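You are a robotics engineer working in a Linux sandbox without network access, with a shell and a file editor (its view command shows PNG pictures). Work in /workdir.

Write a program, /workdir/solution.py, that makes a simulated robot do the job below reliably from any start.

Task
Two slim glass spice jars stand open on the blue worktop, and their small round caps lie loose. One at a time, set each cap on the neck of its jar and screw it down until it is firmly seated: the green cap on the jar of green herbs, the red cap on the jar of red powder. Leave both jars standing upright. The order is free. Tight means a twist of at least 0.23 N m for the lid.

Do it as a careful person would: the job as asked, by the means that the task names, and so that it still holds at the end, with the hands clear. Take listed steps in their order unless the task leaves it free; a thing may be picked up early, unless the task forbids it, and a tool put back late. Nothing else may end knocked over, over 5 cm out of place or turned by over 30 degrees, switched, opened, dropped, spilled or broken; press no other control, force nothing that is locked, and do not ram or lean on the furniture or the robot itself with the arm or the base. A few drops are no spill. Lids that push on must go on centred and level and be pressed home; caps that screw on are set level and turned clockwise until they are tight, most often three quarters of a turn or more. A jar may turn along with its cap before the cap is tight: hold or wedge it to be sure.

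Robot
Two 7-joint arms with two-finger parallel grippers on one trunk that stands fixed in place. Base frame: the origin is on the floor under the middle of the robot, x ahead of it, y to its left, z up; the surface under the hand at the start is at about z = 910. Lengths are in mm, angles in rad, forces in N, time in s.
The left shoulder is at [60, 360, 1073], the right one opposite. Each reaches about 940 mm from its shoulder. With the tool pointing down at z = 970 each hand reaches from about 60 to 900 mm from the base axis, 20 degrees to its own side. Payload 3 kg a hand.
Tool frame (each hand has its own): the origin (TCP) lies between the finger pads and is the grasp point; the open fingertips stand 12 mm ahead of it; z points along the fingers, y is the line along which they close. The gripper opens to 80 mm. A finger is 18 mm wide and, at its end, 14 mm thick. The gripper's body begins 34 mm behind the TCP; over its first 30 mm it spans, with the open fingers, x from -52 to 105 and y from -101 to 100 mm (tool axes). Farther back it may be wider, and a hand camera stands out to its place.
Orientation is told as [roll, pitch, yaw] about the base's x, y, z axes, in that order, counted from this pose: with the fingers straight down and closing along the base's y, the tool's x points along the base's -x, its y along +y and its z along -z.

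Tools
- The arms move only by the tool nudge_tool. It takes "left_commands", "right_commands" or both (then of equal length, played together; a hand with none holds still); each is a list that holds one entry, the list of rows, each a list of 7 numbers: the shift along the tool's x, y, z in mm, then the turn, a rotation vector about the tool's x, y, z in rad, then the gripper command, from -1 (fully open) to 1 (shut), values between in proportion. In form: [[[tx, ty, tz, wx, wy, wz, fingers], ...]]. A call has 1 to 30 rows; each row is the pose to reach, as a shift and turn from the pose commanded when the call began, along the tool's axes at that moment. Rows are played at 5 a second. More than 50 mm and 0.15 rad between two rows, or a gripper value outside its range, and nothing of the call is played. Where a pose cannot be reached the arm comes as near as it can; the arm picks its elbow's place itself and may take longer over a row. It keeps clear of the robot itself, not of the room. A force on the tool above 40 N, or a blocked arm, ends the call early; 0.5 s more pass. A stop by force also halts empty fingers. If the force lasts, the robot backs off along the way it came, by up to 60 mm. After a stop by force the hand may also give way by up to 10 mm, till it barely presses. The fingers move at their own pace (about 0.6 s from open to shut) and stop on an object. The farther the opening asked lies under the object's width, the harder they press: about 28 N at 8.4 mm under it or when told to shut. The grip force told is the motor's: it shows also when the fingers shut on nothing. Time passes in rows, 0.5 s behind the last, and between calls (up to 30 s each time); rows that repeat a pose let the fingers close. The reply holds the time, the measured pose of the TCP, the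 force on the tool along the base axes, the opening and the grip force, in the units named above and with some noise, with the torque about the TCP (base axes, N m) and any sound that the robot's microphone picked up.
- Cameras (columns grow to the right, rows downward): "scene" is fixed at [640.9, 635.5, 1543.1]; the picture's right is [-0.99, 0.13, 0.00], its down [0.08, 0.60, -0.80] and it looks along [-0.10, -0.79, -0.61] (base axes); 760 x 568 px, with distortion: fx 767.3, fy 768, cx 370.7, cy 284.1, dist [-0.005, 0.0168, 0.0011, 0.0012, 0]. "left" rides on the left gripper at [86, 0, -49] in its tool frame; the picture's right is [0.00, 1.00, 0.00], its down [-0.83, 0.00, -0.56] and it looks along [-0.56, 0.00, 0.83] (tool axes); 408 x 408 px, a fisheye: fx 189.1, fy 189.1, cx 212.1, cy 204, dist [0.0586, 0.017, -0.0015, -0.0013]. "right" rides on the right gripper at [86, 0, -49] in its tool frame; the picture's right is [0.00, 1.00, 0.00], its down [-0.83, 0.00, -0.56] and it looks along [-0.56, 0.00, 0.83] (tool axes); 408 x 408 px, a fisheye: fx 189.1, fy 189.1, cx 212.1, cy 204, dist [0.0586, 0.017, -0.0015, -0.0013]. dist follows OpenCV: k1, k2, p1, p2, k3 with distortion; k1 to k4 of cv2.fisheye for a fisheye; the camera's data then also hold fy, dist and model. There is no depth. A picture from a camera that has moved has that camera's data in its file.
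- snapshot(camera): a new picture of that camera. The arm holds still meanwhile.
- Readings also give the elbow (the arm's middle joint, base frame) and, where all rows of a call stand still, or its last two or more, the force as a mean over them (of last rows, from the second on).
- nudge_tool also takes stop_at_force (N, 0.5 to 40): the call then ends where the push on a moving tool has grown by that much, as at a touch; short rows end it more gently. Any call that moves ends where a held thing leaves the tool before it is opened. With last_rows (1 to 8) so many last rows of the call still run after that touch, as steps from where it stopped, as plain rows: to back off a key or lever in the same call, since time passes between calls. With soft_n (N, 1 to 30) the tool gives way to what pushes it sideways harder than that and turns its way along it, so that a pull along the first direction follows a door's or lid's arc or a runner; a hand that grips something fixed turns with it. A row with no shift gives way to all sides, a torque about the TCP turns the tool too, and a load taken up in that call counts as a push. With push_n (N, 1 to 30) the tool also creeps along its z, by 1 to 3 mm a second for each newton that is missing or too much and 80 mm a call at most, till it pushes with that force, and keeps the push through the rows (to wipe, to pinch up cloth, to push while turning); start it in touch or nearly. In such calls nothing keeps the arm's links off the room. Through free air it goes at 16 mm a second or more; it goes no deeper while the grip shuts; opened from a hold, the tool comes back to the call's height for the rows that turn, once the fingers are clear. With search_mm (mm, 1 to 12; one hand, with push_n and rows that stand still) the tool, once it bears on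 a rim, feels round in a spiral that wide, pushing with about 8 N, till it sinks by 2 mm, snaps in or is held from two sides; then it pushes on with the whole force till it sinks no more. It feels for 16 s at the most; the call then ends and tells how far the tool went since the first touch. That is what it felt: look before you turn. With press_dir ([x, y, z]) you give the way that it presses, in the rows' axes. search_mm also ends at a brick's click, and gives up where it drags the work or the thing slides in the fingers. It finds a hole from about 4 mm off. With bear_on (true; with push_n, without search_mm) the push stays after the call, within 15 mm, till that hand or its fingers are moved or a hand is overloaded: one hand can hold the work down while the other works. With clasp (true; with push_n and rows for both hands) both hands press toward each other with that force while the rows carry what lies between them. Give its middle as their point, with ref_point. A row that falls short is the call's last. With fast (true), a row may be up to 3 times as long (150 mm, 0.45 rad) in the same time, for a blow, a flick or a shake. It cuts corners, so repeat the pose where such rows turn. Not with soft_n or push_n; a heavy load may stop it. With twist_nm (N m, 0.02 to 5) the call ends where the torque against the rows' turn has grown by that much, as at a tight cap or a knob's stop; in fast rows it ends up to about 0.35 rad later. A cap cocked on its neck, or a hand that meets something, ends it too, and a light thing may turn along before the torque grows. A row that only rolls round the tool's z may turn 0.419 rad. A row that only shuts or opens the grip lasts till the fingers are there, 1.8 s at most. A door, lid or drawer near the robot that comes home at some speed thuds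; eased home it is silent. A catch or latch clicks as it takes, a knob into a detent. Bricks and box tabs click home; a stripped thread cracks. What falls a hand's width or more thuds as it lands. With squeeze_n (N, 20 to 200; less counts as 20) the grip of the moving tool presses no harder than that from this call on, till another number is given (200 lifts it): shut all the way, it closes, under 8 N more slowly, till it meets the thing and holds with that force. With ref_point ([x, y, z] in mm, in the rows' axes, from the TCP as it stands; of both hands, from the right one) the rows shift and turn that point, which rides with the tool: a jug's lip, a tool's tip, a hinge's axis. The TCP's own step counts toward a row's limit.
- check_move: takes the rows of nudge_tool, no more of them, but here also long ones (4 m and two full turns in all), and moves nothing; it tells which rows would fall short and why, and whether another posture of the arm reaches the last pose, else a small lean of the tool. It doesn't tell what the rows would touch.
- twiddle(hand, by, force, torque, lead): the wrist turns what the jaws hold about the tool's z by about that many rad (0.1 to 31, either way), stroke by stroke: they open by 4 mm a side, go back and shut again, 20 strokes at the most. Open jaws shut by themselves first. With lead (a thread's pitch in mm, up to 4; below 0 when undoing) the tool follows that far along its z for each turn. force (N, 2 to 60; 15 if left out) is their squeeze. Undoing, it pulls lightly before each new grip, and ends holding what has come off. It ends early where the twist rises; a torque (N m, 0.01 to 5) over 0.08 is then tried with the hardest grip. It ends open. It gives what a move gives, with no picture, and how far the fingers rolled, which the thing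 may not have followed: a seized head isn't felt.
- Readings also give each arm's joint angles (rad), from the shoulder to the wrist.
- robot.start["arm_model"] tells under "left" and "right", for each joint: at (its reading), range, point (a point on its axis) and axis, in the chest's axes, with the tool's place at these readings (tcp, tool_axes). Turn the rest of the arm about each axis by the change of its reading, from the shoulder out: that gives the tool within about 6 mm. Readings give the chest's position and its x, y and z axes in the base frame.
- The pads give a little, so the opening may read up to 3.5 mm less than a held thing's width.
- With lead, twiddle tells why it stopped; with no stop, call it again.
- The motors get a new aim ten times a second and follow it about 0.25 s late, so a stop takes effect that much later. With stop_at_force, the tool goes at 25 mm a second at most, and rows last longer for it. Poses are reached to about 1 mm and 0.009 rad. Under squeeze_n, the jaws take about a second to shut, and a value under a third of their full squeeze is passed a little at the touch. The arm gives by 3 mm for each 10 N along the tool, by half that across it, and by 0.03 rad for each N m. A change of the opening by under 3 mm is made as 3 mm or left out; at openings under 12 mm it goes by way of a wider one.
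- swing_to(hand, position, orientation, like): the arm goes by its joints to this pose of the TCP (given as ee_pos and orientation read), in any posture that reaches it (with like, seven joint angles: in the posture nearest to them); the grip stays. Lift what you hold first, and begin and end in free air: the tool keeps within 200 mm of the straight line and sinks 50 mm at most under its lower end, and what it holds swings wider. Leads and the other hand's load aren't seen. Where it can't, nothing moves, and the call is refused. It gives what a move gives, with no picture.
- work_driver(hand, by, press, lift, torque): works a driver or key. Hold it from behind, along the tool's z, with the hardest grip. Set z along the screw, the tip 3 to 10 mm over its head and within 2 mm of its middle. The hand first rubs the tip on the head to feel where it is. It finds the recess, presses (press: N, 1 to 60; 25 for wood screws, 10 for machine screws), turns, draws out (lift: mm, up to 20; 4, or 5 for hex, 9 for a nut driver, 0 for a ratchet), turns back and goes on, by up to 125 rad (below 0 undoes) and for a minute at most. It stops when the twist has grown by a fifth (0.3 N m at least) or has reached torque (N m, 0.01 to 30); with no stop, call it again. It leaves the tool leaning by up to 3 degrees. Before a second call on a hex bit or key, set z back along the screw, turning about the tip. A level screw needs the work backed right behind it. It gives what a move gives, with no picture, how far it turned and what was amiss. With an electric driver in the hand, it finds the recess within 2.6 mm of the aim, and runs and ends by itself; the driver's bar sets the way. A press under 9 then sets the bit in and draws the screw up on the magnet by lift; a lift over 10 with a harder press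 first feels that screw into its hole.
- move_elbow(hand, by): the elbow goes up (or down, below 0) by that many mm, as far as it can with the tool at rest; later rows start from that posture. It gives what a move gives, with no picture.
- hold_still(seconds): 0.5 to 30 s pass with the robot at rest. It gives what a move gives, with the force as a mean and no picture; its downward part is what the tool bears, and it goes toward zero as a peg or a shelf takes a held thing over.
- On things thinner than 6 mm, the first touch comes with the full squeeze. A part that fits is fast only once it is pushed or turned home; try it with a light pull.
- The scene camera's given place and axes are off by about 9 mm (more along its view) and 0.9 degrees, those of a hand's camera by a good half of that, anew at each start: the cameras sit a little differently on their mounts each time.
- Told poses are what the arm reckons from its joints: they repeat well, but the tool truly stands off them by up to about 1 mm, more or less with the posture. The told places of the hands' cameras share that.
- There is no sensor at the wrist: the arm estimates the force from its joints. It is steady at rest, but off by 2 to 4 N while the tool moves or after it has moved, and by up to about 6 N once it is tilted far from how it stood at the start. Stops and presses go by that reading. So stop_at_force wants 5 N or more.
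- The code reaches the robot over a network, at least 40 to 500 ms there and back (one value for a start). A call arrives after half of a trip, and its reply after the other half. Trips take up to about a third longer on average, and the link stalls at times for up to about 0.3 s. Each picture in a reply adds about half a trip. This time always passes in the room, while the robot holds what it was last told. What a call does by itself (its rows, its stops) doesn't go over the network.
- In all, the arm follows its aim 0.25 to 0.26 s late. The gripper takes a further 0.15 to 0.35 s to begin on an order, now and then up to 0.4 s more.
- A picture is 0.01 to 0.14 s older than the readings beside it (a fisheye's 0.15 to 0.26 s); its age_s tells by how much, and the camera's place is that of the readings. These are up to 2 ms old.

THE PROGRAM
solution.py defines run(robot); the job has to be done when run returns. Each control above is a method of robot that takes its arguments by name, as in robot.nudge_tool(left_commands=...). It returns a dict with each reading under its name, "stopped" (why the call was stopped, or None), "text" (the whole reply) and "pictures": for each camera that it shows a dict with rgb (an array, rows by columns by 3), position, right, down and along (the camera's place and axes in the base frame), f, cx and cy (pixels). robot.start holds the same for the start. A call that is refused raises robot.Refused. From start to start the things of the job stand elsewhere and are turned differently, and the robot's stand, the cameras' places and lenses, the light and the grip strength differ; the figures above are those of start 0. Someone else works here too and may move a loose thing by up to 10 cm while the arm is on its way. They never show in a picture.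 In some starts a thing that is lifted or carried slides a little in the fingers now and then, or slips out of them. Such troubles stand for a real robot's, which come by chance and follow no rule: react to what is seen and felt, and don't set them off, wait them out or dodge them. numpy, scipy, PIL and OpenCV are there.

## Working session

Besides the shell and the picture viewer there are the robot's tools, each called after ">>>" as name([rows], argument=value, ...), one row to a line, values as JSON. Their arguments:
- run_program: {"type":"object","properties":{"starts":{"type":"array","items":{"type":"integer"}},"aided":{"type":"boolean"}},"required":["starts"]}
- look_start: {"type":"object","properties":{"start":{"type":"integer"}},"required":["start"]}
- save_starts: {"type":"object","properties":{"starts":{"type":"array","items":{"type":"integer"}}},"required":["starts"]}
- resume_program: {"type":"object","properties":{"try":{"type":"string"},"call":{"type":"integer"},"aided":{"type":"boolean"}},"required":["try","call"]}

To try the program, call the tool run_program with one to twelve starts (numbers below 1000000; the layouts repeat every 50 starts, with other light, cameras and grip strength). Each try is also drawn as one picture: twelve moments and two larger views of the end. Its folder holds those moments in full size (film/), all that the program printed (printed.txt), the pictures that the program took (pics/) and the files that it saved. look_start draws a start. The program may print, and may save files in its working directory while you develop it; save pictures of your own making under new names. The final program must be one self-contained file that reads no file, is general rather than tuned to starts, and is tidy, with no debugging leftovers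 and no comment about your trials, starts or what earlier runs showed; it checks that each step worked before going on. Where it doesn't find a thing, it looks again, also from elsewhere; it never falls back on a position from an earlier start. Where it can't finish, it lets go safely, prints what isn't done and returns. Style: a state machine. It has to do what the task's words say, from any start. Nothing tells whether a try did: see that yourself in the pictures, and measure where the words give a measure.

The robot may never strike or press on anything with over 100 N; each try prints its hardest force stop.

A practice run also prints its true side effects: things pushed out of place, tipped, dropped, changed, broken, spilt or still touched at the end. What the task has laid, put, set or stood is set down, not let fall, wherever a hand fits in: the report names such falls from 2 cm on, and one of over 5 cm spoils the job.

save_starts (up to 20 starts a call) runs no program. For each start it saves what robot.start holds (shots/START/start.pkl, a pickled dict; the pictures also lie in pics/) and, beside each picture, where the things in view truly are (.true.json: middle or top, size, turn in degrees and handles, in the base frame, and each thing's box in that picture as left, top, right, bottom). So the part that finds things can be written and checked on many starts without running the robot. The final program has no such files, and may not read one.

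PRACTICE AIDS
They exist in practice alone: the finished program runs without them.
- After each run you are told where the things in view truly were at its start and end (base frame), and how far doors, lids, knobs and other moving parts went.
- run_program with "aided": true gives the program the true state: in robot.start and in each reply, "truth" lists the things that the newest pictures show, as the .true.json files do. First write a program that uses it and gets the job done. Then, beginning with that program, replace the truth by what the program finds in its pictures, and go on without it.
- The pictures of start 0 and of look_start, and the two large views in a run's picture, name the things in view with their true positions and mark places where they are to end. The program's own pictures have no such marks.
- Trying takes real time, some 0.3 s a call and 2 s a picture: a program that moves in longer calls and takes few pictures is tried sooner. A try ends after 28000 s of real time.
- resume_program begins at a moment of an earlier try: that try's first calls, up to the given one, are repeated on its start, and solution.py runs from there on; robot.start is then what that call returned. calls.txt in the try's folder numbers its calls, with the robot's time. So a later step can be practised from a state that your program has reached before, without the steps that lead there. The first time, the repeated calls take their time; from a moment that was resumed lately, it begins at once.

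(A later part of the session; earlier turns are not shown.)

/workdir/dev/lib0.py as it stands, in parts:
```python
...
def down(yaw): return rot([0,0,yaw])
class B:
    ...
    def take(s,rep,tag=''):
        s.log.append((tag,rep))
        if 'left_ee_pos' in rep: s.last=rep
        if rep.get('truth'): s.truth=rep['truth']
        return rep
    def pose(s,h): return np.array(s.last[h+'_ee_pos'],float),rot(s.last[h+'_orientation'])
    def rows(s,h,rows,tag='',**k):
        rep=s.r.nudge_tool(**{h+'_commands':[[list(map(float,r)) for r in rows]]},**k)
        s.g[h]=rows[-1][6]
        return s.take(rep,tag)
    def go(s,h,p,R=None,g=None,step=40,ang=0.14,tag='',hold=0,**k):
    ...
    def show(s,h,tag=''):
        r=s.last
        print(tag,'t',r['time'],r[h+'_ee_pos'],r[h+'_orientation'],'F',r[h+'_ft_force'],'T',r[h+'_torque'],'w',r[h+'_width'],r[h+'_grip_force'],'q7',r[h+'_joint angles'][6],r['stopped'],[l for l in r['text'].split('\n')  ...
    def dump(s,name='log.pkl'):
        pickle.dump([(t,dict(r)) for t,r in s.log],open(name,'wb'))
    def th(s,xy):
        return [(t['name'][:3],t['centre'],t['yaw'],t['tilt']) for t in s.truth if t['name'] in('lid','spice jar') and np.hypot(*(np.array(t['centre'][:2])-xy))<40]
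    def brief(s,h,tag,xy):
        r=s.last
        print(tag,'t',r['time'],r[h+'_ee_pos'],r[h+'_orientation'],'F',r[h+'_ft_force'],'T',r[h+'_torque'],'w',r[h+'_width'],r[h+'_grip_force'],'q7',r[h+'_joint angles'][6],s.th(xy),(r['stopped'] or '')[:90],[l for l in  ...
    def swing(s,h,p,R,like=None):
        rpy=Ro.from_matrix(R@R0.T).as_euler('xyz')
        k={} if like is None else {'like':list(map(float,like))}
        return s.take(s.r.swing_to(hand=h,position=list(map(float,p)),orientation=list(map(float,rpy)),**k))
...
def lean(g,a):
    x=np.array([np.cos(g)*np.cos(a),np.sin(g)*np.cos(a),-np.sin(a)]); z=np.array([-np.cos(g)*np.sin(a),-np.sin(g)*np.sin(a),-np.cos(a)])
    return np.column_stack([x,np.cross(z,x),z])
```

>>> resume_program(try="003_start1", call=7, aided=true)

```text
start 1: the program ran to its end; ended at 100 s after 37 calls; force stops 0; side effects: none; picture: runs/008_start1/film.png
truly, at the start (base frame, mm): spice jar middle [561.0, 24.0, 960.0], turned 161.0 degrees; spice jar middle [669.0, -95.0, 960.0], turned 107.0 degrees; lid middle [468.0, 20.0, 919.0], turned -90.0 degrees; lid middle [468.0, -180.0, 919.0], turned -90.0 degrees; cooker oven dial middle [448.0, 342.0, 857.0], turned to 0.0 degrees (shut 0.0, open 260.0); cooker-side drawer middle [606.0, 80.0, 771.0], slid to 0.0 (shut 0.0, open 380.0); cooker front right knob middle [448.0, 473.0, 857.0], turned to 180.0 degrees (shut 180.0, open 0.0)
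truly, at the end (base frame, mm): spice jar middle [561.0, 24.0, 960.0], turned 161.0 degrees; spice jar middle [574.0, -184.0, 960.0], turned 105.0 degrees; lid middle [466.0, -180.0, 919.0], turned -94.0 degrees; lid middle [468.0, 20.0, 919.0], turned -90.0 degrees; cooker oven dial middle [448.0, 342.0, 857.0], turned to 0.0 degrees (shut 0.0, open 260.0); cooker front right knob middle [448.0, 473.0, 857.0], turned to 180.0 degrees (shut 180.0, open 0.0)
truly, parts that move: cooker oven dial turns from 0 (shut) to 260 (open) degrees: 0 at the start, 0 to 0 on the way, 0 at the end; cooker-side drawer slides from 0 (shut) to 380 (open) mm: 0 at the start, 0 to 0 on the way, 0 at the end; cooker front right knob turns from 180 (shut) to 0 (open) degrees: 180 at the start, 180 to 180 on the way, 180 at the end; corner drawer slides from 0 (shut) to 380 (open) mm: 0 at the start, 0 to 0 on the way, 0 at the end
(0, -5) t 56.9 [667.0, -98.9, 1035.2] [0.0, -0.005, 1.798] F [-1.2, 0.1, -0.1] T [-0.07, -0.09, -0.07] w 40.6 42.2 q7 -1.328 [('spi', [666.0, -94.0, 960.0], 106.0, 0), ('lid', [667.0, -100.0, 1037.0], 10.0, 16)]  []
 touch t 59.0 [666.8, -98.6, 1021.6] [0.0, -0.005, 1.807] F [1.2, 0.4, 2.1] T [-0.02, 0.16, 0.03] w 40.6 40.9 q7 -1.333 [('spi', [666.0, -94.0, 960.0], 106.0, 0), ('lid', [667.0, -100.0, 1024.0], 11.0, 16)] stopped in row 8 (right hand): the force on the tool changed by as much as was asked; the  []
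 push t 60.6 [666.6, -98.5, 1021.3] [-0.007, -0.005, 1.807] F [1.8, -0.2, 7.3] T [0.11, -0.02, -0.01] w 40.6 41.5 q7 -1.332 [('spi', [666.0, -94.0, 960.0], 106.0, 0), ('lid', [667.0, -100.0, 1023.0], 11.0, 15)]  []
 search t 77.4 [663.3, -94.9, 1022.1] [-0.009, -0.004, 1.785] F [1.9, 0.6, 7.3] T [-0.01, -0.07, -0.08] w 40.6 40.0 q7 -1.304 [('spi', [663.0, -93.0, 961.0], 105.0, 3), ('lid', [664.0, -96.0, 1024.0], 9.0, 15)]  ['the right tool went since the first touch: [-3.2, 3.6, 0.7]']
None
 up t 78.8 [663.3, -95.1, 1035.2] [0.011, 0.005, 1.796] F [-0.1, 0.3, -2.5] T [0.06, 0.04, -0.16] w 40.6 40.8 q7 -1.312 [('spi', [665.0, -94.0, 960.0], 105.0, 0), ('lid', [664.0, -96.0, 1037.0], 9.0, 16)]  []
neck t 90.4 [664.0, -94.2, 1004.8] [-0.004, -0.44, 0.349] F [-2.0, 0.8, 1.2] T [-0.06, -0.14, -0.12] w 79.7 0.0 q7 0.227 [('spi', [665.0, -94.0, 960.0], 105.0, 0)]  []
grip t 92.3 [664.1, -94.3, 1005.1] [0.0, -0.441, 0.345] F [-2.0, 0.7, 3.7] T [-0.13, -0.18, 0.02] w 33.3 43.1 q7 0.223 [('spi', [665.0, -94.0, 960.0], 105.0, 0)]  []
lift t 93.2 [663.9, -94.7, 1008.0] [0.001, -0.44, 0.345] F [-1.8, 0.5, -0.9] T [-0.05, -0.16, -0.07] w 33.3 43.1 q7 0.216 [('spi', [664.0, -94.0, 963.0], 105.0, 1)]  []
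moved t 95.7 [573.7, -185.7, 1010.0] [-0.002, -0.433, 0.356] F [-2.3, -1.0, -1.6] T [0.18, -0.17, -0.05] w 33.3 43.0 q7 -0.091 [('spi', [574.0, -185.0, 965.0], 106.0, 1)]  []
down t 97.4 [574.4, -184.8, 1005.4] [0.003, -0.434, 0.347] F [-1.5, 0.3, 0.6] T [0.01, -0.02, -0.04] w 33.3 43.4 q7 -0.082 [('spi', [574.0, -184.0, 960.0], 105.0, 1)] stopped in row 5 (right hand): the force on the tool changed by as much as was asked; the  []
open t 98.9 [574.3, -184.7, 1005.4] [0.002, -0.434, 0.347] F [-1.3, 0.3, 0.1] T [0.02, -0.06, -0.05] w 80.0 0.1 q7 -0.079 [('spi', [574.0, -184.0, 960.0], 105.0, 0)]  []
up t 100.1 [573.0, -184.1, 1103.9] [0.002, -0.436, 0.349] F [-0.3, 1.4, 1.4] T [-0.18, 0.15, -0.18] w 80.0 0.0 q7 -0.101 [('spi', [574.0, -184.0, 960.0], 105.0, 0)]  []
```

```bash
cd /workdir; d=$(ls -d runs/* | tail -1); echo $d; cat $d/printed.txt | sed 's/, /,/g' | head -22
```

```text
runs/008_start1
above(1.5,0) t 12.7 [671.1,-95.2,1034.5] [-0.007,0.002,1.801] F [-1.6,-0.9,1.9] T [0.16,-0.03,-0.03] w 79.4 0.1 q7 -1.325 [('spi',[669.0,-95.0,960.0],107.0,0),('lid',[672.0,-96.0,1011.0],14.0,19)]  []
 touch t 15.1 [670.4,-95.1,1008.9] [0.0,0.0,1.801] F [1.2,-0.4,0.4] T [0.06,0.12,-0.08] w 79.4 0.2 q7 -1.321 [('spi',[669.0,-95.0,960.0],107.0,0),('lid',[672.0,-96.0,1011.0],14.0,19)]  []
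 push t 17.9 [670.5,-94.4,1006.4] [-0.007,0.002,1.801] F [1.7,-1.2,6.3] T [0.15,0.04,-0.09] w 41.0 42.9 q7 -1.318 [('spi',[669.0,-95.0,960.0],107.0,0),('lid',[671.0,-96.0,1009.0],14.0,18)]  []
 up t 19.9 [670.3,-94.9,1036.7] [0.009,-0.002,1.801] F [-0.9,0.4,0.5] T [-0.08,-0.04,-0.17] w 41.0 42.5 q7 -1.328 [('spi',[666.0,-95.0,960.0],105.0,0),('lid',[671.0,-96.0,1039.0],13.0,17)]  []
above(0,2.5) t 21.4 [666.5,-92.5,1034.8] [0.0,0.0,1.801] F [0.1,0.5,0.2] T [-0.04,0.05,-0.06] w 41.0 42.4 q7 -1.319 [('spi',[666.0,-95.0,960.0],105.0,0),('lid',[667.0,-94.0,1037.0],13.0,17)]  []
 touch t 23.5 [666.2,-92.5,1022.3] [-0.002,0.0,1.801] F [-0.6,0.9,1.1] T [-0.05,-0.14,-0.01] w 41.0 42.3 q7 -1.316 [('spi',[666.0,-95.0,960.0],105.0,0),('lid',[666.0,-94.0,1024.0],12.0,17)] stopped in row 8 (right hand): the force on the tool changed by as much as was asked; the  []
 push t 25.1 [666.5,-92.2,1021.4] [-0.008,0.004,1.801] F [0.3,0.0,6.9] T [-0.03,-0.17,-0.02] w 41.0 42.6 q7 -1.312 [('spi',[666.0,-95.0,960.0],105.0,0),('lid',[667.0,-93.0,1024.0],12.0,16)]  []
 search t 30.2 [667.6,-94.0,1009.2] [0.012,-0.019,1.801] F [1.2,1.5,1.4] T [-0.06,0.06,-0.01] w 41.0 42.3 q7 -1.332 [('spi',[666.0,-95.0,960.0],105.0,0),('lid',[668.0,-95.0,1011.0],12.0,18)] stopped in row 3 (right hand): it sank and bears again,or is held from two sides; the com ['the right tool went since the first touch: [1.0,-1.7,-12.2]']
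stopped in row 3 (right hand): it sank and bears again,or is held from two sides; the commanded pose is now the measured one
 up t 32.1 [667.9,-94.3,1040.1] [-0.003,0.002,1.801] F [-0.1,0.3,-1.4] T [0.0,0.06,-0.05] w 41.0 42.0 q7 -1.323 [('spi',[666.0,-95.0,960.0],105.0,0),('lid',[668.0,-95.0,1042.0],12.0,16)]  []
above(-3.5,0) t 33.7 [662.2,-94.7,1034.8] [0.007,0.0,1.801] F [-1.6,-0.3,-0.8] T [0.0,-0.16,0.02] w 41.0 42.0 q7 -1.323 [('spi',[666.0,-95.0,960.0],105.0,0),('lid',[663.0,-96.0,1037.0],12.0,17)]  []
 touch t 35.6 [662.7,-95.1,1022.0] [-0.004,-0.007,1.801] F [-0.1,0.3,1.0] T [0.01,-0.04,0.03] w 41.0 42.4 q7 -1.323 [('spi',[666.0,-95.0,960.0],105.0,0),('lid',[663.0,-96.0,1024.0],12.0,16)] stopped in row 7 (right hand): the force on the tool changed by as much as was asked; the  []
 push t 37.2 [663.5,-94.6,1021.4] [-0.012,-0.005,1.801] F [-1.0,-0.2,8.2] T [-0.07,-0.26,0.03] w 41.0 42.5 q7 -1.321 [('spi',[666.0,-95.0,960.0],105.0,0),('lid',[664.0,-96.0,1023.0],12.0,16)]  []
 search t 54.0 [664.8,-89.3,1020.7] [-0.01,-0.004,1.789] F [-1.4,-0.5,7.4] T [-0.03,-0.16,-0.05] w 40.6 41.4 q7 -1.299 [('spi',[667.0,-93.0,961.0],106.0,3),('lid',[665.0,-90.0,1023.0],10.0,15)]  ['the right tool went since the first touch: [1.3,5.3,-0.7]']
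None
 up t 55.3 [663.6,-89.3,1035.1] [0.01,0.002,1.797] F [-1.3,-1.5,-0.9] T [0.2,-0.12,-0.05] w 40.6 41.3 q7 -1.309 [('spi',[666.0,-94.0,960.0],106.0,0),('lid',[664.0,-91.0,1037.0],10.0,16)]  []
above(0,-5) t 56.9 [667.0,-98.9,1035.2] [0.0,-0.005,1.798] F [-1.2,0.1,-0.1] T [-0.07,-0.09,-0.07] w 40.6 42.2 q7 -1.328 [('spi',[666.0,-94.0,960.0],106.0,0),('lid',[667.0,-100.0,1037.0],10.0,16)]  []
 touch t 59.0 [666.8,-98.6,1021.6] [0.0,-0.005,1.807] F [1.2,0.4,2.1] T [-0.02,0.16,0.03] w 40.6 40.9 q7 -1.333 [('spi',[666.0,-94.0,960.0],106.0,0),('lid',[667.0,-100.0,1024.0],11.0,16)] stopped in row 8 (right hand): the force on the tool changed by as much as was asked; the  []
 push t 60.6 [666.6,-98.5,1021.3] [-0.007,-0.005,1.807] F [1.8,-0.2,7.3] T [0.11,-0.02,-0.01] w 40.6 41.5 q7 -1.332 [('spi',[666.0,-94.0,960.0],106.0,0),('lid',[667.0,-100.0,1023.0],11.0,15)]  []
 search t 77.4 [663.3,-94.9,1022.1] [-0.009,-0.004,1.785] F [1.9,0.6,7.3] T [-0.01,-0.07,-0.08] w 40.6 40.0 q7 -1.304 [('spi',[663.0,-93.0,961.0],105.0,3),('lid',[664.0,-96.0,1024.0],9.0,15)]  ['the right tool went since the first touch: [-3.2,3.6,0.7]']
None
 up t 78.8 [663.3,-95.1,1035.2] [0.011,0.005,1.796] F [-0.1,0.3,-2.5] T [0.06,0.04,-0.16] w 40.6 40.8 q7 -1.312 [('spi',[665.0,-94.0,960.0],105.0,0),('lid',[664.0,-96.0,1037.0],9.0,16)]  []
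```

```bash
cd /workdir; cat > dev/e5.py <<'E'
def run(robot):
    b=B(robot); h='right'; jar=np.array([669,-95.]); D=np.radians; b.g[h]=1.
    try:
        for off in [(1.5,0),(0,2.2),(-2.5,0),(0,-3),(3.5,0),(0,5)]:
            jar=np.array(b.th(jar)[0][1][:2])
            b.go(h,[*(jar+off),1035],down(1.8)); b.go(h,[*(jar+off),1035],down(1.8)); b.brief(h,'above%s'%(off,),jar)
            b.go(h,[*(jar+off),1008],down(1.8),step=3,stop_at_force=6); b.brief(h,' touch',jar)
            b.rows(h,[[0,0,0,0,0,0,1]]*5,push_n=8); b.brief(h,' push',jar)
            if b.pose(h)[0][2]>1017:
                b.rows(h,[[0,0,0,0,0,0,1]]*3,push_n=8,search_mm=5); b.brief(h,' search',jar)
            p,R=b.pose(h)
            b.go(h,[p[0],p[1],1040],down(1.8),step=5)
        b.brief(h,' up',jar)
    finally:
        b.dump()
E
cat dev/lib0.py dev/e5.py > solution.py
python3 - <<'E'
s=open('/workdir/dev/lib0.py').read()
s=s.replace("(r['stopped'] or '')[:90]","(r['stopped'] or '')[30:60]")
open('/workdir/dev/lib0.py','w').write(s)
E
cat dev/lib0.py dev/e5.py > solution.py
```

```text
(no output)
```

>>> resume_program(try="003_start1", call=7, aided=true)

```text
start 1: the program ran to its end; ended at 148 s after 36 calls; force stops 0; side effects: spice/cap is still touched; picture: runs/009_start1/film.png
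truly, at the start (base frame, mm): spice jar middle [561.0, 24.0, 960.0], turned 161.0 degrees; spice jar middle [669.0, -95.0, 960.0], turned 107.0 degrees; lid middle [468.0, 20.0, 919.0], turned -90.0 degrees; lid middle [468.0, -180.0, 919.0], turned -90.0 degrees; cooker oven dial middle [448.0, 342.0, 857.0], turned to 0.0 degrees (shut 0.0, open 260.0); cooker-side drawer middle [606.0, 80.0, 771.0], slid to 0.0 (shut 0.0, open 380.0); cooker front right knob middle [448.0, 473.0, 857.0], turned to 180.0 degrees (shut 180.0, open 0.0)
truly, at the end (base frame, mm): spice jar middle [561.0, 24.0, 960.0], turned 161.0 degrees; spice jar middle [671.0, -93.0, 960.0], turned 105.0 degrees; lid middle [677.0, -90.0, 1029.0], turned 13.0 degrees; lid middle [468.0, 20.0, 919.0], turned -90.0 degrees; cooker oven dial middle [448.0, 342.0, 857.0], turned to 0.0 degrees (shut 0.0, open 260.0); cooker front right knob middle [448.0, 473.0, 857.0], turned to 180.0 degrees (shut 180.0, open 0.0)
truly, parts that move: cooker oven dial turns from 0 (shut) to 260 (open) degrees: 0 at the start, 0 to 0 on the way, 0 at the end; cooker-side drawer slides from 0 (shut) to 380 (open) mm: 0 at the start, 0 to 0 on the way, 0 at the end; cooker front right knob turns from 180 (shut) to 0 (open) degrees: 180 at the start, 180 to 180 on the way, 180 at the end
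.1, 0.05, 0.02] w 38.4 42.9 q7 -1.321 [('spi', [670.0, -93.0, 960.0], 106.0, 1), ('lid', [670.0, -97.0, 1019.0], 13.0, 1)]  []
 search t 100.8 [671.7, -91.6, 1025.2] [-0.003, -0.005, 1.775] F [-3.2, 1.0, 6.9] T [-0.02, 0.0, -0.06] w 38.4 43.2 q7 -1.292 [('spi', [672.0, -91.0, 961.0], 105.0, 4), ('lid', [672.0, -92.0, 1019.0], 12.0, 0)]  ['the right tool went since the first touch: [1.8, 4.8, 0.1]']
above(3.5, 0) t 103.6 [673.4, -94.4, 1035.6] [0.005, 0.007, 1.798] F [-1.5, 0.5, -1.3] T [0.08, -0.08, -0.03] w 38.4 43.3 q7 -1.314 [('spi', [670.0, -94.0, 960.0], 105.0, 0), ('lid', [673.0, -95.0, 1030.0], 13.0, 1)]  []
 touch t 105.4 [673.6, -93.8, 1025.2] [0.003, 0.002, 1.799] F [-1.5, -1.9, 0.4] T [0.2, -0.15, 0.0] w 38.4 43.0 q7 -1.316 [('spi', [670.0, -94.0, 960.0], 105.0, 0), ('lid', [674.0, -94.0, 1019.0], 13.0, 0)]  the force on the tool changed []
 push t 106.9 [673.8, -93.4, 1025.1] [0.003, 0.0, 1.799] F [-2.1, -2.2, 7.4] T [0.22, 0.03, 0.06] w 38.4 42.8 q7 -1.316 [('spi', [670.0, -94.0, 960.0], 105.0, 0), ('lid', [674.0, -94.0, 1019.0], 13.0, 0)]  []
 search t 123.7 [676.9, -97.0, 1025.8] [-0.002, -0.007, 1.79] F [-1.8, 2.1, 7.5] T [0.22, 0.05, 0.03] w 38.4 43.1 q7 -1.318 [('spi', [672.0, -95.0, 960.0], 105.0, 2), ('lid', [677.0, -97.0, 1020.0], 13.0, 0)]  ['the right tool went since the first touch: [2.9, -3.5, 0.9]']
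above(0, 5) t 126.5 [671.4, -89.0, 1035.9] [0.002, 0.003, 1.799] F [-0.2, -1.8, 0.2] T [0.22, -0.13, -0.1] w 38.4 42.5 q7 -1.306 [('spi', [671.0, -94.0, 960.0], 105.0, 0), ('lid', [671.0, -89.0, 1030.0], 13.0, 0)]  []
 touch t 128.3 [671.6, -89.0, 1025.1] [0.0, -0.005, 1.798] F [0.2, -0.5, 1.1] T [0.16, -0.03, -0.08] w 38.4 43.4 q7 -1.309 [('spi', [671.0, -94.0, 960.0], 105.0, 0), ('lid', [672.0, -89.0, 1019.0], 13.0, 0)]  the force on the tool changed []
 push t 129.9 [671.8, -89.0, 1025.0] [0.0, -0.002, 1.799] F [-0.8, -1.1, 7.9] T [0.03, 0.03, -0.1] w 38.4 42.8 q7 -1.307 [('spi', [671.0, -94.0, 960.0], 105.0, 0), ('lid', [672.0, -89.0, 1019.0], 13.0, 0)]  []
 search t 146.7 [676.6, -88.2, 1025.8] [0.002, -0.003, 1.799] F [-3.1, 1.6, 8.6] T [-0.28, 0.15, -0.17] w 38.4 42.4 q7 -1.309 [('spi', [673.0, -94.0, 961.0], 105.0, 2), ('lid', [677.0, -88.0, 1020.0], 13.0, 0)]  ['the right tool went since the first touch: [4.9, 0.8, 0.9]']
 up t 147.9 [676.6, -89.7, 1035.5] [0.0, -0.005, 1.8] F [-0.5, 1.4, 0.4] T [-0.04, -0.03, -0.03] w 38.4 43.3 q7 -1.312 [('spi', [671.0, -93.0, 960.0], 105.0, 0), ('lid', [677.0, -90.0, 1030.0], 13.0, 0)]  []
```

```bash
cd /workdir; d=$(ls -d runs/* | tail -1); echo $d; cat $d/printed.txt | sed 's/, /,/g' | head -12
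```

```text
runs/009_start1
above(1.5,0) t 12.2 [670.2,-94.6,1036.2] [-0.005,0.002,1.794] F [0.6,-0.8,-0.5] T [0.22,0.16,-0.1] w 38.4 42.9 q7 -1.318 [('spi',[669.0,-95.0,960.0],107.0,0),('lid',[670.0,-95.0,1030.0],13.0,0)]  []
 touch t 13.9 [670.1,-94.6,1025.1] [-0.004,0.002,1.794] F [-0.7,-0.4,0.7] T [0.08,0.05,-0.03] w 38.4 43.0 q7 -1.316 [('spi',[669.0,-95.0,960.0],107.0,0),('lid',[670.0,-95.0,1019.0],13.0,0)]  the force on the tool changed []
 push t 15.4 [670.2,-94.4,1024.9] [-0.004,0.002,1.794] F [-1.9,-1.1,9.0] T [-0.01,0.2,-0.02] w 38.4 42.9 q7 -1.316 [('spi',[669.0,-95.0,960.0],107.0,0),('lid',[670.0,-95.0,1019.0],13.0,0)]  []
 search t 32.2 [672.9,-99.1,1025.7] [-0.007,-0.007,1.785] F [-0.7,3.0,7.7] T [-0.07,0.27,0.01] w 38.4 42.7 q7 -1.321 [('spi',[671.0,-97.0,961.0],107.0,3),('lid',[673.0,-99.0,1020.0],12.0,0)]  ['the right tool went since the first touch: [2.8,-4.6,1.0]']
above(0,2.2) t 34.9 [669.2,-91.9,1035.1] [-0.005,0.003,1.803] F [-0.4,-0.7,0.1] T [-0.02,-0.12,-0.03] w 38.4 42.9 q7 -1.319 [('spi',[670.0,-95.0,960.0],107.0,0),('lid',[669.0,-92.0,1029.0],13.0,0)]  []
 touch t 36.6 [670.0,-93.1,1025.3] [-0.004,0.004,1.804] F [-1.9,0.9,2.1] T [-0.02,-0.18,0.04] w 38.4 42.6 q7 -1.319 [('spi',[670.0,-95.0,960.0],107.0,0),('lid',[670.0,-93.0,1019.0],13.0,0)]  the force on the tool changed []
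 push t 38.2 [670.3,-93.1,1025.1] [-0.005,0.005,1.803] F [-2.9,0.2,8.8] T [-0.12,-0.13,0.02] w 38.4 43.0 q7 -1.318 [('spi',[670.0,-95.0,960.0],107.0,0),('lid',[670.0,-93.0,1019.0],13.0,0)]  []
 search t 55.0 [675.4,-92.5,1026.1] [-0.002,0.0,1.803] F [-2.5,-1.3,11.4] T [0.1,0.27,0.03] w 38.4 43.2 q7 -1.321 [('spi',[673.0,-95.0,961.0],106.0,3),('lid',[676.0,-93.0,1020.0],13.0,0)]  ['the right tool went since the first touch: [5.2,0.5,1.1]']
above(-2.5,0) t 57.8 [668.5,-94.4,1035.7] [0.004,-0.002,1.803] F [1.3,0.9,1.0] T [-0.14,0.13,-0.05] w 38.4 43.2 q7 -1.325 [('spi',[671.0,-94.0,960.0],106.0,0),('lid',[668.0,-95.0,1030.0],13.0,0)]  []
 touch t 59.6 [668.5,-93.6,1025.0] [-0.002,-0.002,1.801] F [0.0,0.2,0.4] T [0.0,-0.02,-0.04] w 38.4 43.2 q7 -1.319 [('spi',[671.0,-94.0,960.0],106.0,0),('lid',[669.0,-94.0,1019.0],13.0,0)]  the force on the tool changed []
 push t 61.2 [668.8,-93.6,1024.8] [-0.009,0.0,1.802] F [-1.2,-0.2,6.9] T [-0.01,-0.23,-0.06] w 38.4 43.6 q7 -1.318 [('spi',[671.0,-94.0,960.0],106.0,0),('lid',[669.0,-94.0,1019.0],13.0,1)]  []
 search t 78.0 [672.6,-91.1,1025.5] [-0.005,0.003,1.801] F [-1.3,-0.1,7.6] T [-0.23,-0.08,-0.01] w 38.4 42.8 q7 -1.312 [('spi',[673.0,-93.0,961.0],106.0,3),('lid',[673.0,-91.0,1019.0],13.0,1)]  ['the right tool went since the first touch: [3.8,2.7,0.4]']
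```

```bash
cd /workdir; cat > dev/e6.py <<'E'
def run(robot):
    b=B(robot); D=np.radians; jar=np.array([561,24.]); cap=np.array([468,20.])
    def line(h,tag):
        r=b.last; o='right'
        print(tag,'t',r['time'],r[h+'_ee_pos'],'F',r[h+'_ft_force'],'Tz',r[h+'_torque'][2],r[o+'_torque'][2],'w',r[h+'_width'],b.th(jar),(r['stopped'] or '')[30:70],[l for l in r['text'].split('\n') if not l.startswith(('left','right','chest','time','stopped'))])
    try:
        h='left'; al=D(25)
        R=lean(D(140),al); P=np.array([*cap,923.8])-3.5*R[:,2]
        b.go(h,P+[0,0,160],R); b.take(robot.snapshot(camera=h),'cap160')
        b.go(h,P+[0,0,50],R); b.take(robot.snapshot(camera=h),'cap50')
        b.go(h,P,R,step=12); line(h,'atcap'); b.take(robot.snapshot(camera=h),'cap0')
        b.rows(h,[[0,0,0,0,0,0,1]]); line(h,'grip'); b.take(robot.snapshot(camera=h),'gripped')
        zc=b.pose(h)[0][2]-910
        b.go(h,P+[0,0,160],R); b.take(robot.snapshot(camera=h),'lifted'); b.take(robot.snapshot(camera='right'),'other')
        b.go(h,[500,150,1120],lean(D(110),al))
        h='right'; be=D(70); Rh=lean(be,D(-84)); u=np.array([np.cos(be),np.sin(be),0])
        P=np.array([*jar,966.])-4*Rh[:,2]
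        b.swing(h,P-60*u+[0,0,140],Rh,like=[0.02,0.2,0.44,2.28,2.1,0.96,0.4]); b.show(h,'swing'); b.take(robot.snapshot(camera=h),'hold140')
        b.go(h,P-60*u,Rh); b.take(robot.snapshot(camera=h),'hold60')
        b.go(h,P,Rh,step=15); b.take(robot.snapshot(camera=h),'hold0')
        b.rows(h,[[0,0,0,0,0,0,1]]); b.show(h,'hold'); print(b.last['right_joint angles']); b.take(robot.snapshot(camera=h),'held')
        h='left'; R=lean(be+D(45),al); dn=[float(v) for v in R.T@np.array([0,0,-1.])]
        for k,off in enumerate([(0,0),(1.5,0),(0,2.2),(-2.5,0),(0,-3),(2.5,2.5)]):
            C=np.array([*(jar+off),1010+zc])+3.5*np.sin(al)*np.array([np.cos(be+D(45)),np.sin(be+D(45)),0])
            if k==0: b.go(h,C+[0,0,50],R); b.take(robot.snapshot(camera=h),'over50')
            b.go(h,C+[0,0,6],R,step=15); b.go(h,C+[0,0,6],R); line(h,'above%s'%(off,))
            if k<2: b.take(robot.snapshot(camera=h),'over6'); b.take(robot.snapshot(camera='right'),'over6')
            b.go(h,C+[0,0,-16],R,step=3,stop_at_force=6); line(h,' touch')
            if b.pose(h)[0][2]>C[2]-6:
                b.rows(h,[[0,0,0,0,0,0,1]]*3,push_n=8,search_mm=5,press_dir=dn); line(h,' search')
            if k<5: p,_=b.pose(h); b.go(h,[p[0],p[1],C[2]+12],R,step=5)
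        b.take(robot.snapshot(camera=h),'on'); b.take(robot.snapshot(camera='right'),'on')
        ax=np.array(dn)
        for s in range(5):
            b.rows(h,[[0,0,0,*(0.1*k*ax),1] for k in range(1,16)],ref_point=[0,0,3.5],push_n=6,press_dir=dn,twist_nm=0.6); line(h,'stroke')
            st=b.last['stopped']
            if st: print(st); break
            b.rows(h,[[0,0,0,0,0,0,1]]*4,push_n=1,press_dir=dn); line(h,' unload')
            p,Rc=b.pose(h); c=p+3.5*Rc[:,2]
            b.rows(h,[[0,0,0,0,0,0,-0.4]]); line(h,' open')
            b.rows(h,[[0,0,0,*(-0.125*k*ax),-0.4] for k in range(1,13)],ref_point=[0,0,3.5]); line(h,' back')
            b.rows(h,[[0,0,0,0,0,0,1]]); line(h,' shut')
        b.take(robot.snapshot(camera=h),'tight'); b.take(robot.snapshot(camera='right'),'tight')
    finally:
        b.dump()
E
cat dev/lib0.py dev/e6.py > solution.py
```

```text
(no output)
```

>>> run_program(starts=[1], aided=true)

```text
start 1: the program ran to its end; ended at 109 s after 74 calls; force stops 0; side effects: spice is still touched; spice/cap is still touched; picture: runs/010_start1/film.png
truly, at the start (base frame, mm): spice jar middle [561.0, 24.0, 960.0], turned 161.0 degrees; spice jar middle [669.0, -95.0, 960.0], turned 107.0 degrees; lid middle [468.0, 20.0, 919.0], turned -90.0 degrees; lid middle [468.0, -180.0, 919.0], turned -90.0 degrees; cooker oven dial middle [448.0, 342.0, 857.0], turned to 0.0 degrees (shut 0.0, open 260.0); cooker-side drawer middle [606.0, 80.0, 771.0], slid to 0.0 (shut 0.0, open 380.0); cooker front right knob middle [448.0, 473.0, 857.0], turned to 180.0 degrees (shut 180.0, open 0.0)
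truly, at the end (base frame, mm): spice jar middle [561.0, 24.0, 960.0], turned 159.0 degrees; spice jar middle [669.0, -95.0, 960.0], turned 107.0 degrees; lid middle [562.0, 24.0, 1005.0], turned -27.0 degrees; cooker oven dial middle [448.0, 342.0, 857.0], turned to 0.0 degrees (shut 0.0, open 260.0)
truly, parts that move: cooker oven dial turns from 0 (shut) to 260 (open) degrees: 0 at the start, 0 to 0 on the way, 0 at the end; cooker-side drawer slides from 0 (shut) to 380 (open) mm: 0 at the start, 0 to 0 on the way, 0 at the end; cooker front right knob turns from 180 (shut) to 0 (open) degrees: 180 at the start, 180 to 180 on the way, 180 at the end; corner drawer slides from 0 (shut) to 380 (open) mm: 0 at the start, 0 to 0 on the way, 0 at the end
.0, 0), ('lid', [561.0, 24.0, 1007.0], 159.0, 0)]  []
 open t 80.9 [562.2, 25.0, 1015.2] F [-0.4, 1.1, -0.1] Tz -0.12 -0.31 w 56.0 [('spi', [561.0, 24.0, 960.0], 161.0, 0), ('lid', [561.0, 24.0, 1007.0], 159.0, 0)]  []
 back t 83.9 [560.2, 25.7, 1014.6] F [0.7, -0.6, -0.7] Tz -0.02 -0.34 w 56.0 [('spi', [561.0, 24.0, 960.0], 161.0, 0), ('lid', [561.0, 24.0, 1007.0], 159.0, 0)]  []
 shut t 85.6 [560.3, 25.7, 1014.5] F [0.4, 0.0, -1.2] Tz -0.09 -0.33 w 38.1 [('spi', [561.0, 24.0, 960.0], 161.0, 0), ('lid', [561.0, 24.0, 1007.0], 159.0, 0)]  []
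stroke t 89.2 [562.7, 24.9, 1013.6] F [-2.0, 1.6, 4.7] Tz 0.16 -0.32 w 38.1 [('spi', [561.0, 24.0, 960.0], 160.0, 0), ('lid', [561.0, 24.0, 1006.0], 73.0, 0)]  []
 unload t 90.6 [562.7, 25.0, 1013.6] F [-1.3, 1.3, 2.5] Tz 0.13 -0.28 w 38.1 [('spi', [561.0, 24.0, 960.0], 161.0, 0), ('lid', [561.0, 24.0, 1006.0], 73.0, 0)]  []
 open t 91.8 [562.3, 25.0, 1012.6] F [-0.6, 1.0, 0.2] Tz 0.14 -0.3 w 56.0 [('spi', [561.0, 24.0, 960.0], 161.0, 0), ('lid', [561.0, 24.0, 1006.0], 73.0, 0)]  []
 back t 94.8 [560.1, 25.4, 1012.5] F [-0.5, -0.5, 0.0] Tz 0.05 -0.3 w 56.0 [('spi', [561.0, 24.0, 960.0], 161.0, 0), ('lid', [561.0, 24.0, 1006.0], 73.0, 0)]  []
 shut t 96.5 [560.5, 25.7, 1012.9] F [-0.4, -0.6, -0.1] Tz 0.05 -0.26 w 38.4 [('spi', [561.0, 24.0, 960.0], 161.0, 0), ('lid', [561.0, 24.0, 1006.0], 73.0, 0)]  []
stroke t 100.0 [562.9, 24.7, 1012.1] F [-2.8, 1.7, 4.0] Tz 0.26 -0.56 w 38.4 [('spi', [561.0, 24.0, 960.0], 160.0, 0), ('lid', [561.0, 24.0, 1005.0], -12.0, 0)]  []
 unload t 101.4 [562.8, 24.7, 1012.1] F [-2.0, 0.5, 2.3] Tz 0.27 -0.55 w 38.4 [('spi', [561.0, 24.0, 960.0], 160.0, 0), ('lid', [561.0, 24.0, 1005.0], -12.0, 0)]  []
 open t 102.4 [562.8, 24.7, 1011.1] F [-0.8, 0.5, 0.2] Tz 0.1 -0.29 w 56.3 [('spi', [561.0, 24.0, 960.0], 161.0, 0), ('lid', [561.0, 24.0, 1005.0], -12.0, 0)]  []
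 back t 105.3 [561.1, 25.1, 1011.9] F [-0.1, 1.0, 1.0] Tz -0.09 -0.41 w 56.3 [('spi', [561.0, 24.0, 960.0], 161.0, 0), ('lid', [561.0, 24.0, 1005.0], -12.0, 0)]  []
 shut t 107.2 [560.3, 25.4, 1012.0] F [0.5, 0.3, 1.0] Tz -0.06 -0.38 w 37.8 [('spi', [561.0, 24.0, 960.0], 161.0, 0), ('lid', [561.0, 24.0, 1005.0], -12.0, 0)]  []
stroke t 108.9 [561.3, 25.5, 1011.6] F [0.8, -1.4, 1.6] Tz 0.01 -0.32 w 37.8 [('spi', [562.0, 24.0, 960.0], 159.0, 0), ('lid', [562.0, 24.0, 1005.0], -27.0, 0)] the torque grew by the amount asked; the []
stopped in row 4 (left hand): the torque grew by the amount asked; the commanded pose is now the measured one
```

```bash
cd /workdir; d=$(ls -d runs/* | tail -1); echo $d; cat $d/printed.txt | sed 's/, /,/g;s/\.0\b//g' | head -26
```

```text
runs/010_start1
atcap t 5 [466.7,21,927.5] F [-0.5,-0.2,0.7] Tz 0.09 0.14 w 80 [('spi',[561,24,960],161,0)]  []
grip t 6.7 [466.9,21.2,927.6] F [0.1,0.1,0.8] Tz 0.05 0.15 w 37.8 [('spi',[561,24,960],161,0)]  []
swing t 13.4 [539.8,-36.1,1106.5] [0.021,1.471,-1.897] F [-5.9,-0.2,1.2] T [0.04,0.19,-0.53] w 80 0 q7 0.705 None []
hold t 18.8 [559.8,20.2,966.6] [-0.03,1.47,-1.951] F [-3.8,-0.7,0] T [0.19,0.07,-0.31] w 42.2 41.2 q7 0.382 None ["right joints allow a turn about the tool's z of: [1.745,-4.014]"]
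[0.23,0.321,0.257,2.264,2.246,1.019,0.382]
above(0,0) t 22.3 [560.7,25.4,1033.5] F [0.5,1.4,0.8] Tz -0.08 -0.47 w 37.8 [('spi',[561,24,960],161,0),('lid',[562,24,1025],-115,0)]  []
 touch t 24.9 [560.3,25.6,1016.1] F [0.6,-0.2,0.8] Tz 0.2 -0.44 w 37.8 [('spi',[561,24,960],161,0),('lid',[561,24,1008],-115,0)] the force on the tool changed by as much []
above(1.5,0) t 28 [561.9,25.2,1033] F [0.4,0.8,1.5] Tz -0.03 -0.44 w 37.8 [('spi',[561,24,960],161,0),('lid',[563,24,1025],-115,0)]  []
 touch t 29.7 [562.5,25.2,1027.6] F [-0.3,-0.2,1.8] Tz 0.02 -0.43 w 37.8 [('spi',[561,24,960],161,0),('lid',[563,24,1019],-115,0)] the force on the tool changed by as much []
 search t 34 [560.3,25.4,1015.9] F [-0.6,-0.7,2] Tz 0.02 -0.22 w 37.8 [('spi',[561,24,960],161,0),('lid',[561,24,1008],-115,0)] it sank and bears again,or is held from ['the left tool went since the first touch: [-2,0.4,-11.4]']
above(0,2.2) t 37.2 [560.5,27.6,1032.8] F [-0.5,-1.3,0.9] Tz 0.08 -0.38 w 37.8 [('spi',[561,24,960],161,0),('lid',[561,26,1024],-115,0)]  []
 touch t 38.8 [560.9,27.3,1027.3] F [-0.1,0.2,1.3] Tz 0.05 -0.32 w 37.8 [('spi',[561,24,960],161,0),('lid',[561,26,1019],-115,0)] the force on the tool changed by as much []
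 search t 43.9 [560.1,24.7,1016] F [-1.1,0.2,2] Tz 0.12 -0.47 w 37.8 [('spi',[561,23,960],161,0),('lid',[561,23,1008],-115,0)] it sank and bears again,or is held from ['the left tool went since the first touch: [-0.9,-2.7,-11.3]']
above(-2.5,0) t 47.1 [558,25.6,1033.7] F [0.3,-0.1,0.4] Tz -0.01 -0.35 w 37.8 [('spi',[561,23,960],161,0),('lid',[559,24,1025],-115,0)]  []
 touch t 48.6 [558.3,25,1027.6] F [-0.1,-0.3,2.2] Tz 0.11 -0.39 w 37.8 [('spi',[561,23,960],161,0),('lid',[559,24,1019],-115,0)] the force on the tool changed by as much []
 search t 53.3 [560,24.4,1016.1] F [0.1,0.2,1.6] Tz 0.07 -0.18 w 37.8 [('spi',[561,23,960],161,0),('lid',[561,23,1008],-115,0)] it sank and bears again,or is held from ['the left tool went since the first touch: [1.8,-0.8,-11.3]']
above(0,-3) t 56.4 [561.1,23,1033.8] F [-1,0.1,0] Tz 0.07 -0.32 w 37.8 [('spi',[561,23,960],161,0),('lid',[562,22,1025],-115,0)]  []
 touch t 57.8 [560.9,23.1,1027.7] F [0.4,0.2,1.5] Tz -0.03 -0.31 w 37.8 [('spi',[561,23,960],161,0),('lid',[562,22,1019],-115,0)] the force on the tool changed by as much []
 search t 64.2 [560.7,25.8,1016.1] F [0,-1,2.8] Tz 0.01 -0.53 w 37.8 [('spi',[561,24,960],160,0),('lid',[561,24,1008],-115,1)] it sank and bears again,or is held from ['the left tool went since the first touch: [-0.2,2.6,-11.4]']
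above(2.5,2.5) t 67.4 [563.6,28.2,1033.2] F [-0.6,0.2,0.5] Tz 0.01 -0.54 w 37.8 [('spi',[561,24,960],160,0),('lid',[564,27,1025],-115,0)]  []
 touch t 69 [563,27.3,1027.8] F [-0.7,0.9,1] Tz 0.12 -0.36 w 37.8 [('spi',[561,24,960],160,0),('lid',[564,26,1019],-115,0)] the force on the tool changed by as much []
 search t 74.6 [560.6,25.5,1016] F [-0.4,-0.1,2.1] Tz -0.08 -0.56 w 37.8 [('spi',[561,24,960],161,0),('lid',[561,24,1008],-115,0)] it sank and bears again,or is held from ['the left tool went since the first touch: [-2.6,-1.7,-11.5]']
stroke t 78.4 [562.3,24.9,1015.2] F [-0.6,1.7,3.7] Tz -0.08 -0.33 w 37.8 [('spi',[561,24,960],160,0),('lid',[561,24,1007],159,0)]  []
 unload t 79.8 [562.2,25,1015.2] F [-0.1,1.1,0.2] Tz -0.1 -0.32 w 37.8 [('spi',[561,24,960],161,0),('lid',[561,24,1007],159,0)]  []
 open t 80.9 [562.2,25,1015.2] F [-0.4,1.1,-0.1] Tz -0.12 -0.31 w 56 [('spi',[561,24,960],161,0),('lid',[561,24,1007],159,0)]  []
 back t 83.9 [560.2,25.7,1014.6] F [0.7,-0.6,-0.7] Tz -0.02 -0.34 w 56 [('spi',[561,24,960],161,0),('lid',[561,24,1007],159,0)]  []
```

```bash
cd /workdir; cat > dev/show.py <<'E'
import pickle,cv2,numpy as np,sys
L=pickle.load(open(sys.argv[1]+'/log.pkl','rb'))
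ims=[]
for t,r in L:
    for c,p in r.get('pictures',{}).items():
        im=p['rgb'][:,:,::-1]
        im=cv2.resize(im,(408,408),interpolation=cv2.INTER_AREA).copy()
        cv2.putText(im,f'{len(ims)} {t} {c}',(3,16),0,.55,(0,255,255),2)
        ims.append(im)
a=int(sys.argv[2]) if len(sys.argv)>2 else 0; b=int(sys.argv[3]) if len(sys.argv)>3 else 20
print(len(ims)); ims=ims[a:b]
while len(ims)%5: ims.append(ims[0]*0)
cv2.imwrite('/workdir/dev/z.png',np.vstack([np.hstack(ims[i:i+5]) for i in range(0,len(ims),5)]))
E
python3 dev/show.py runs/010_start1
```

```text
19
```

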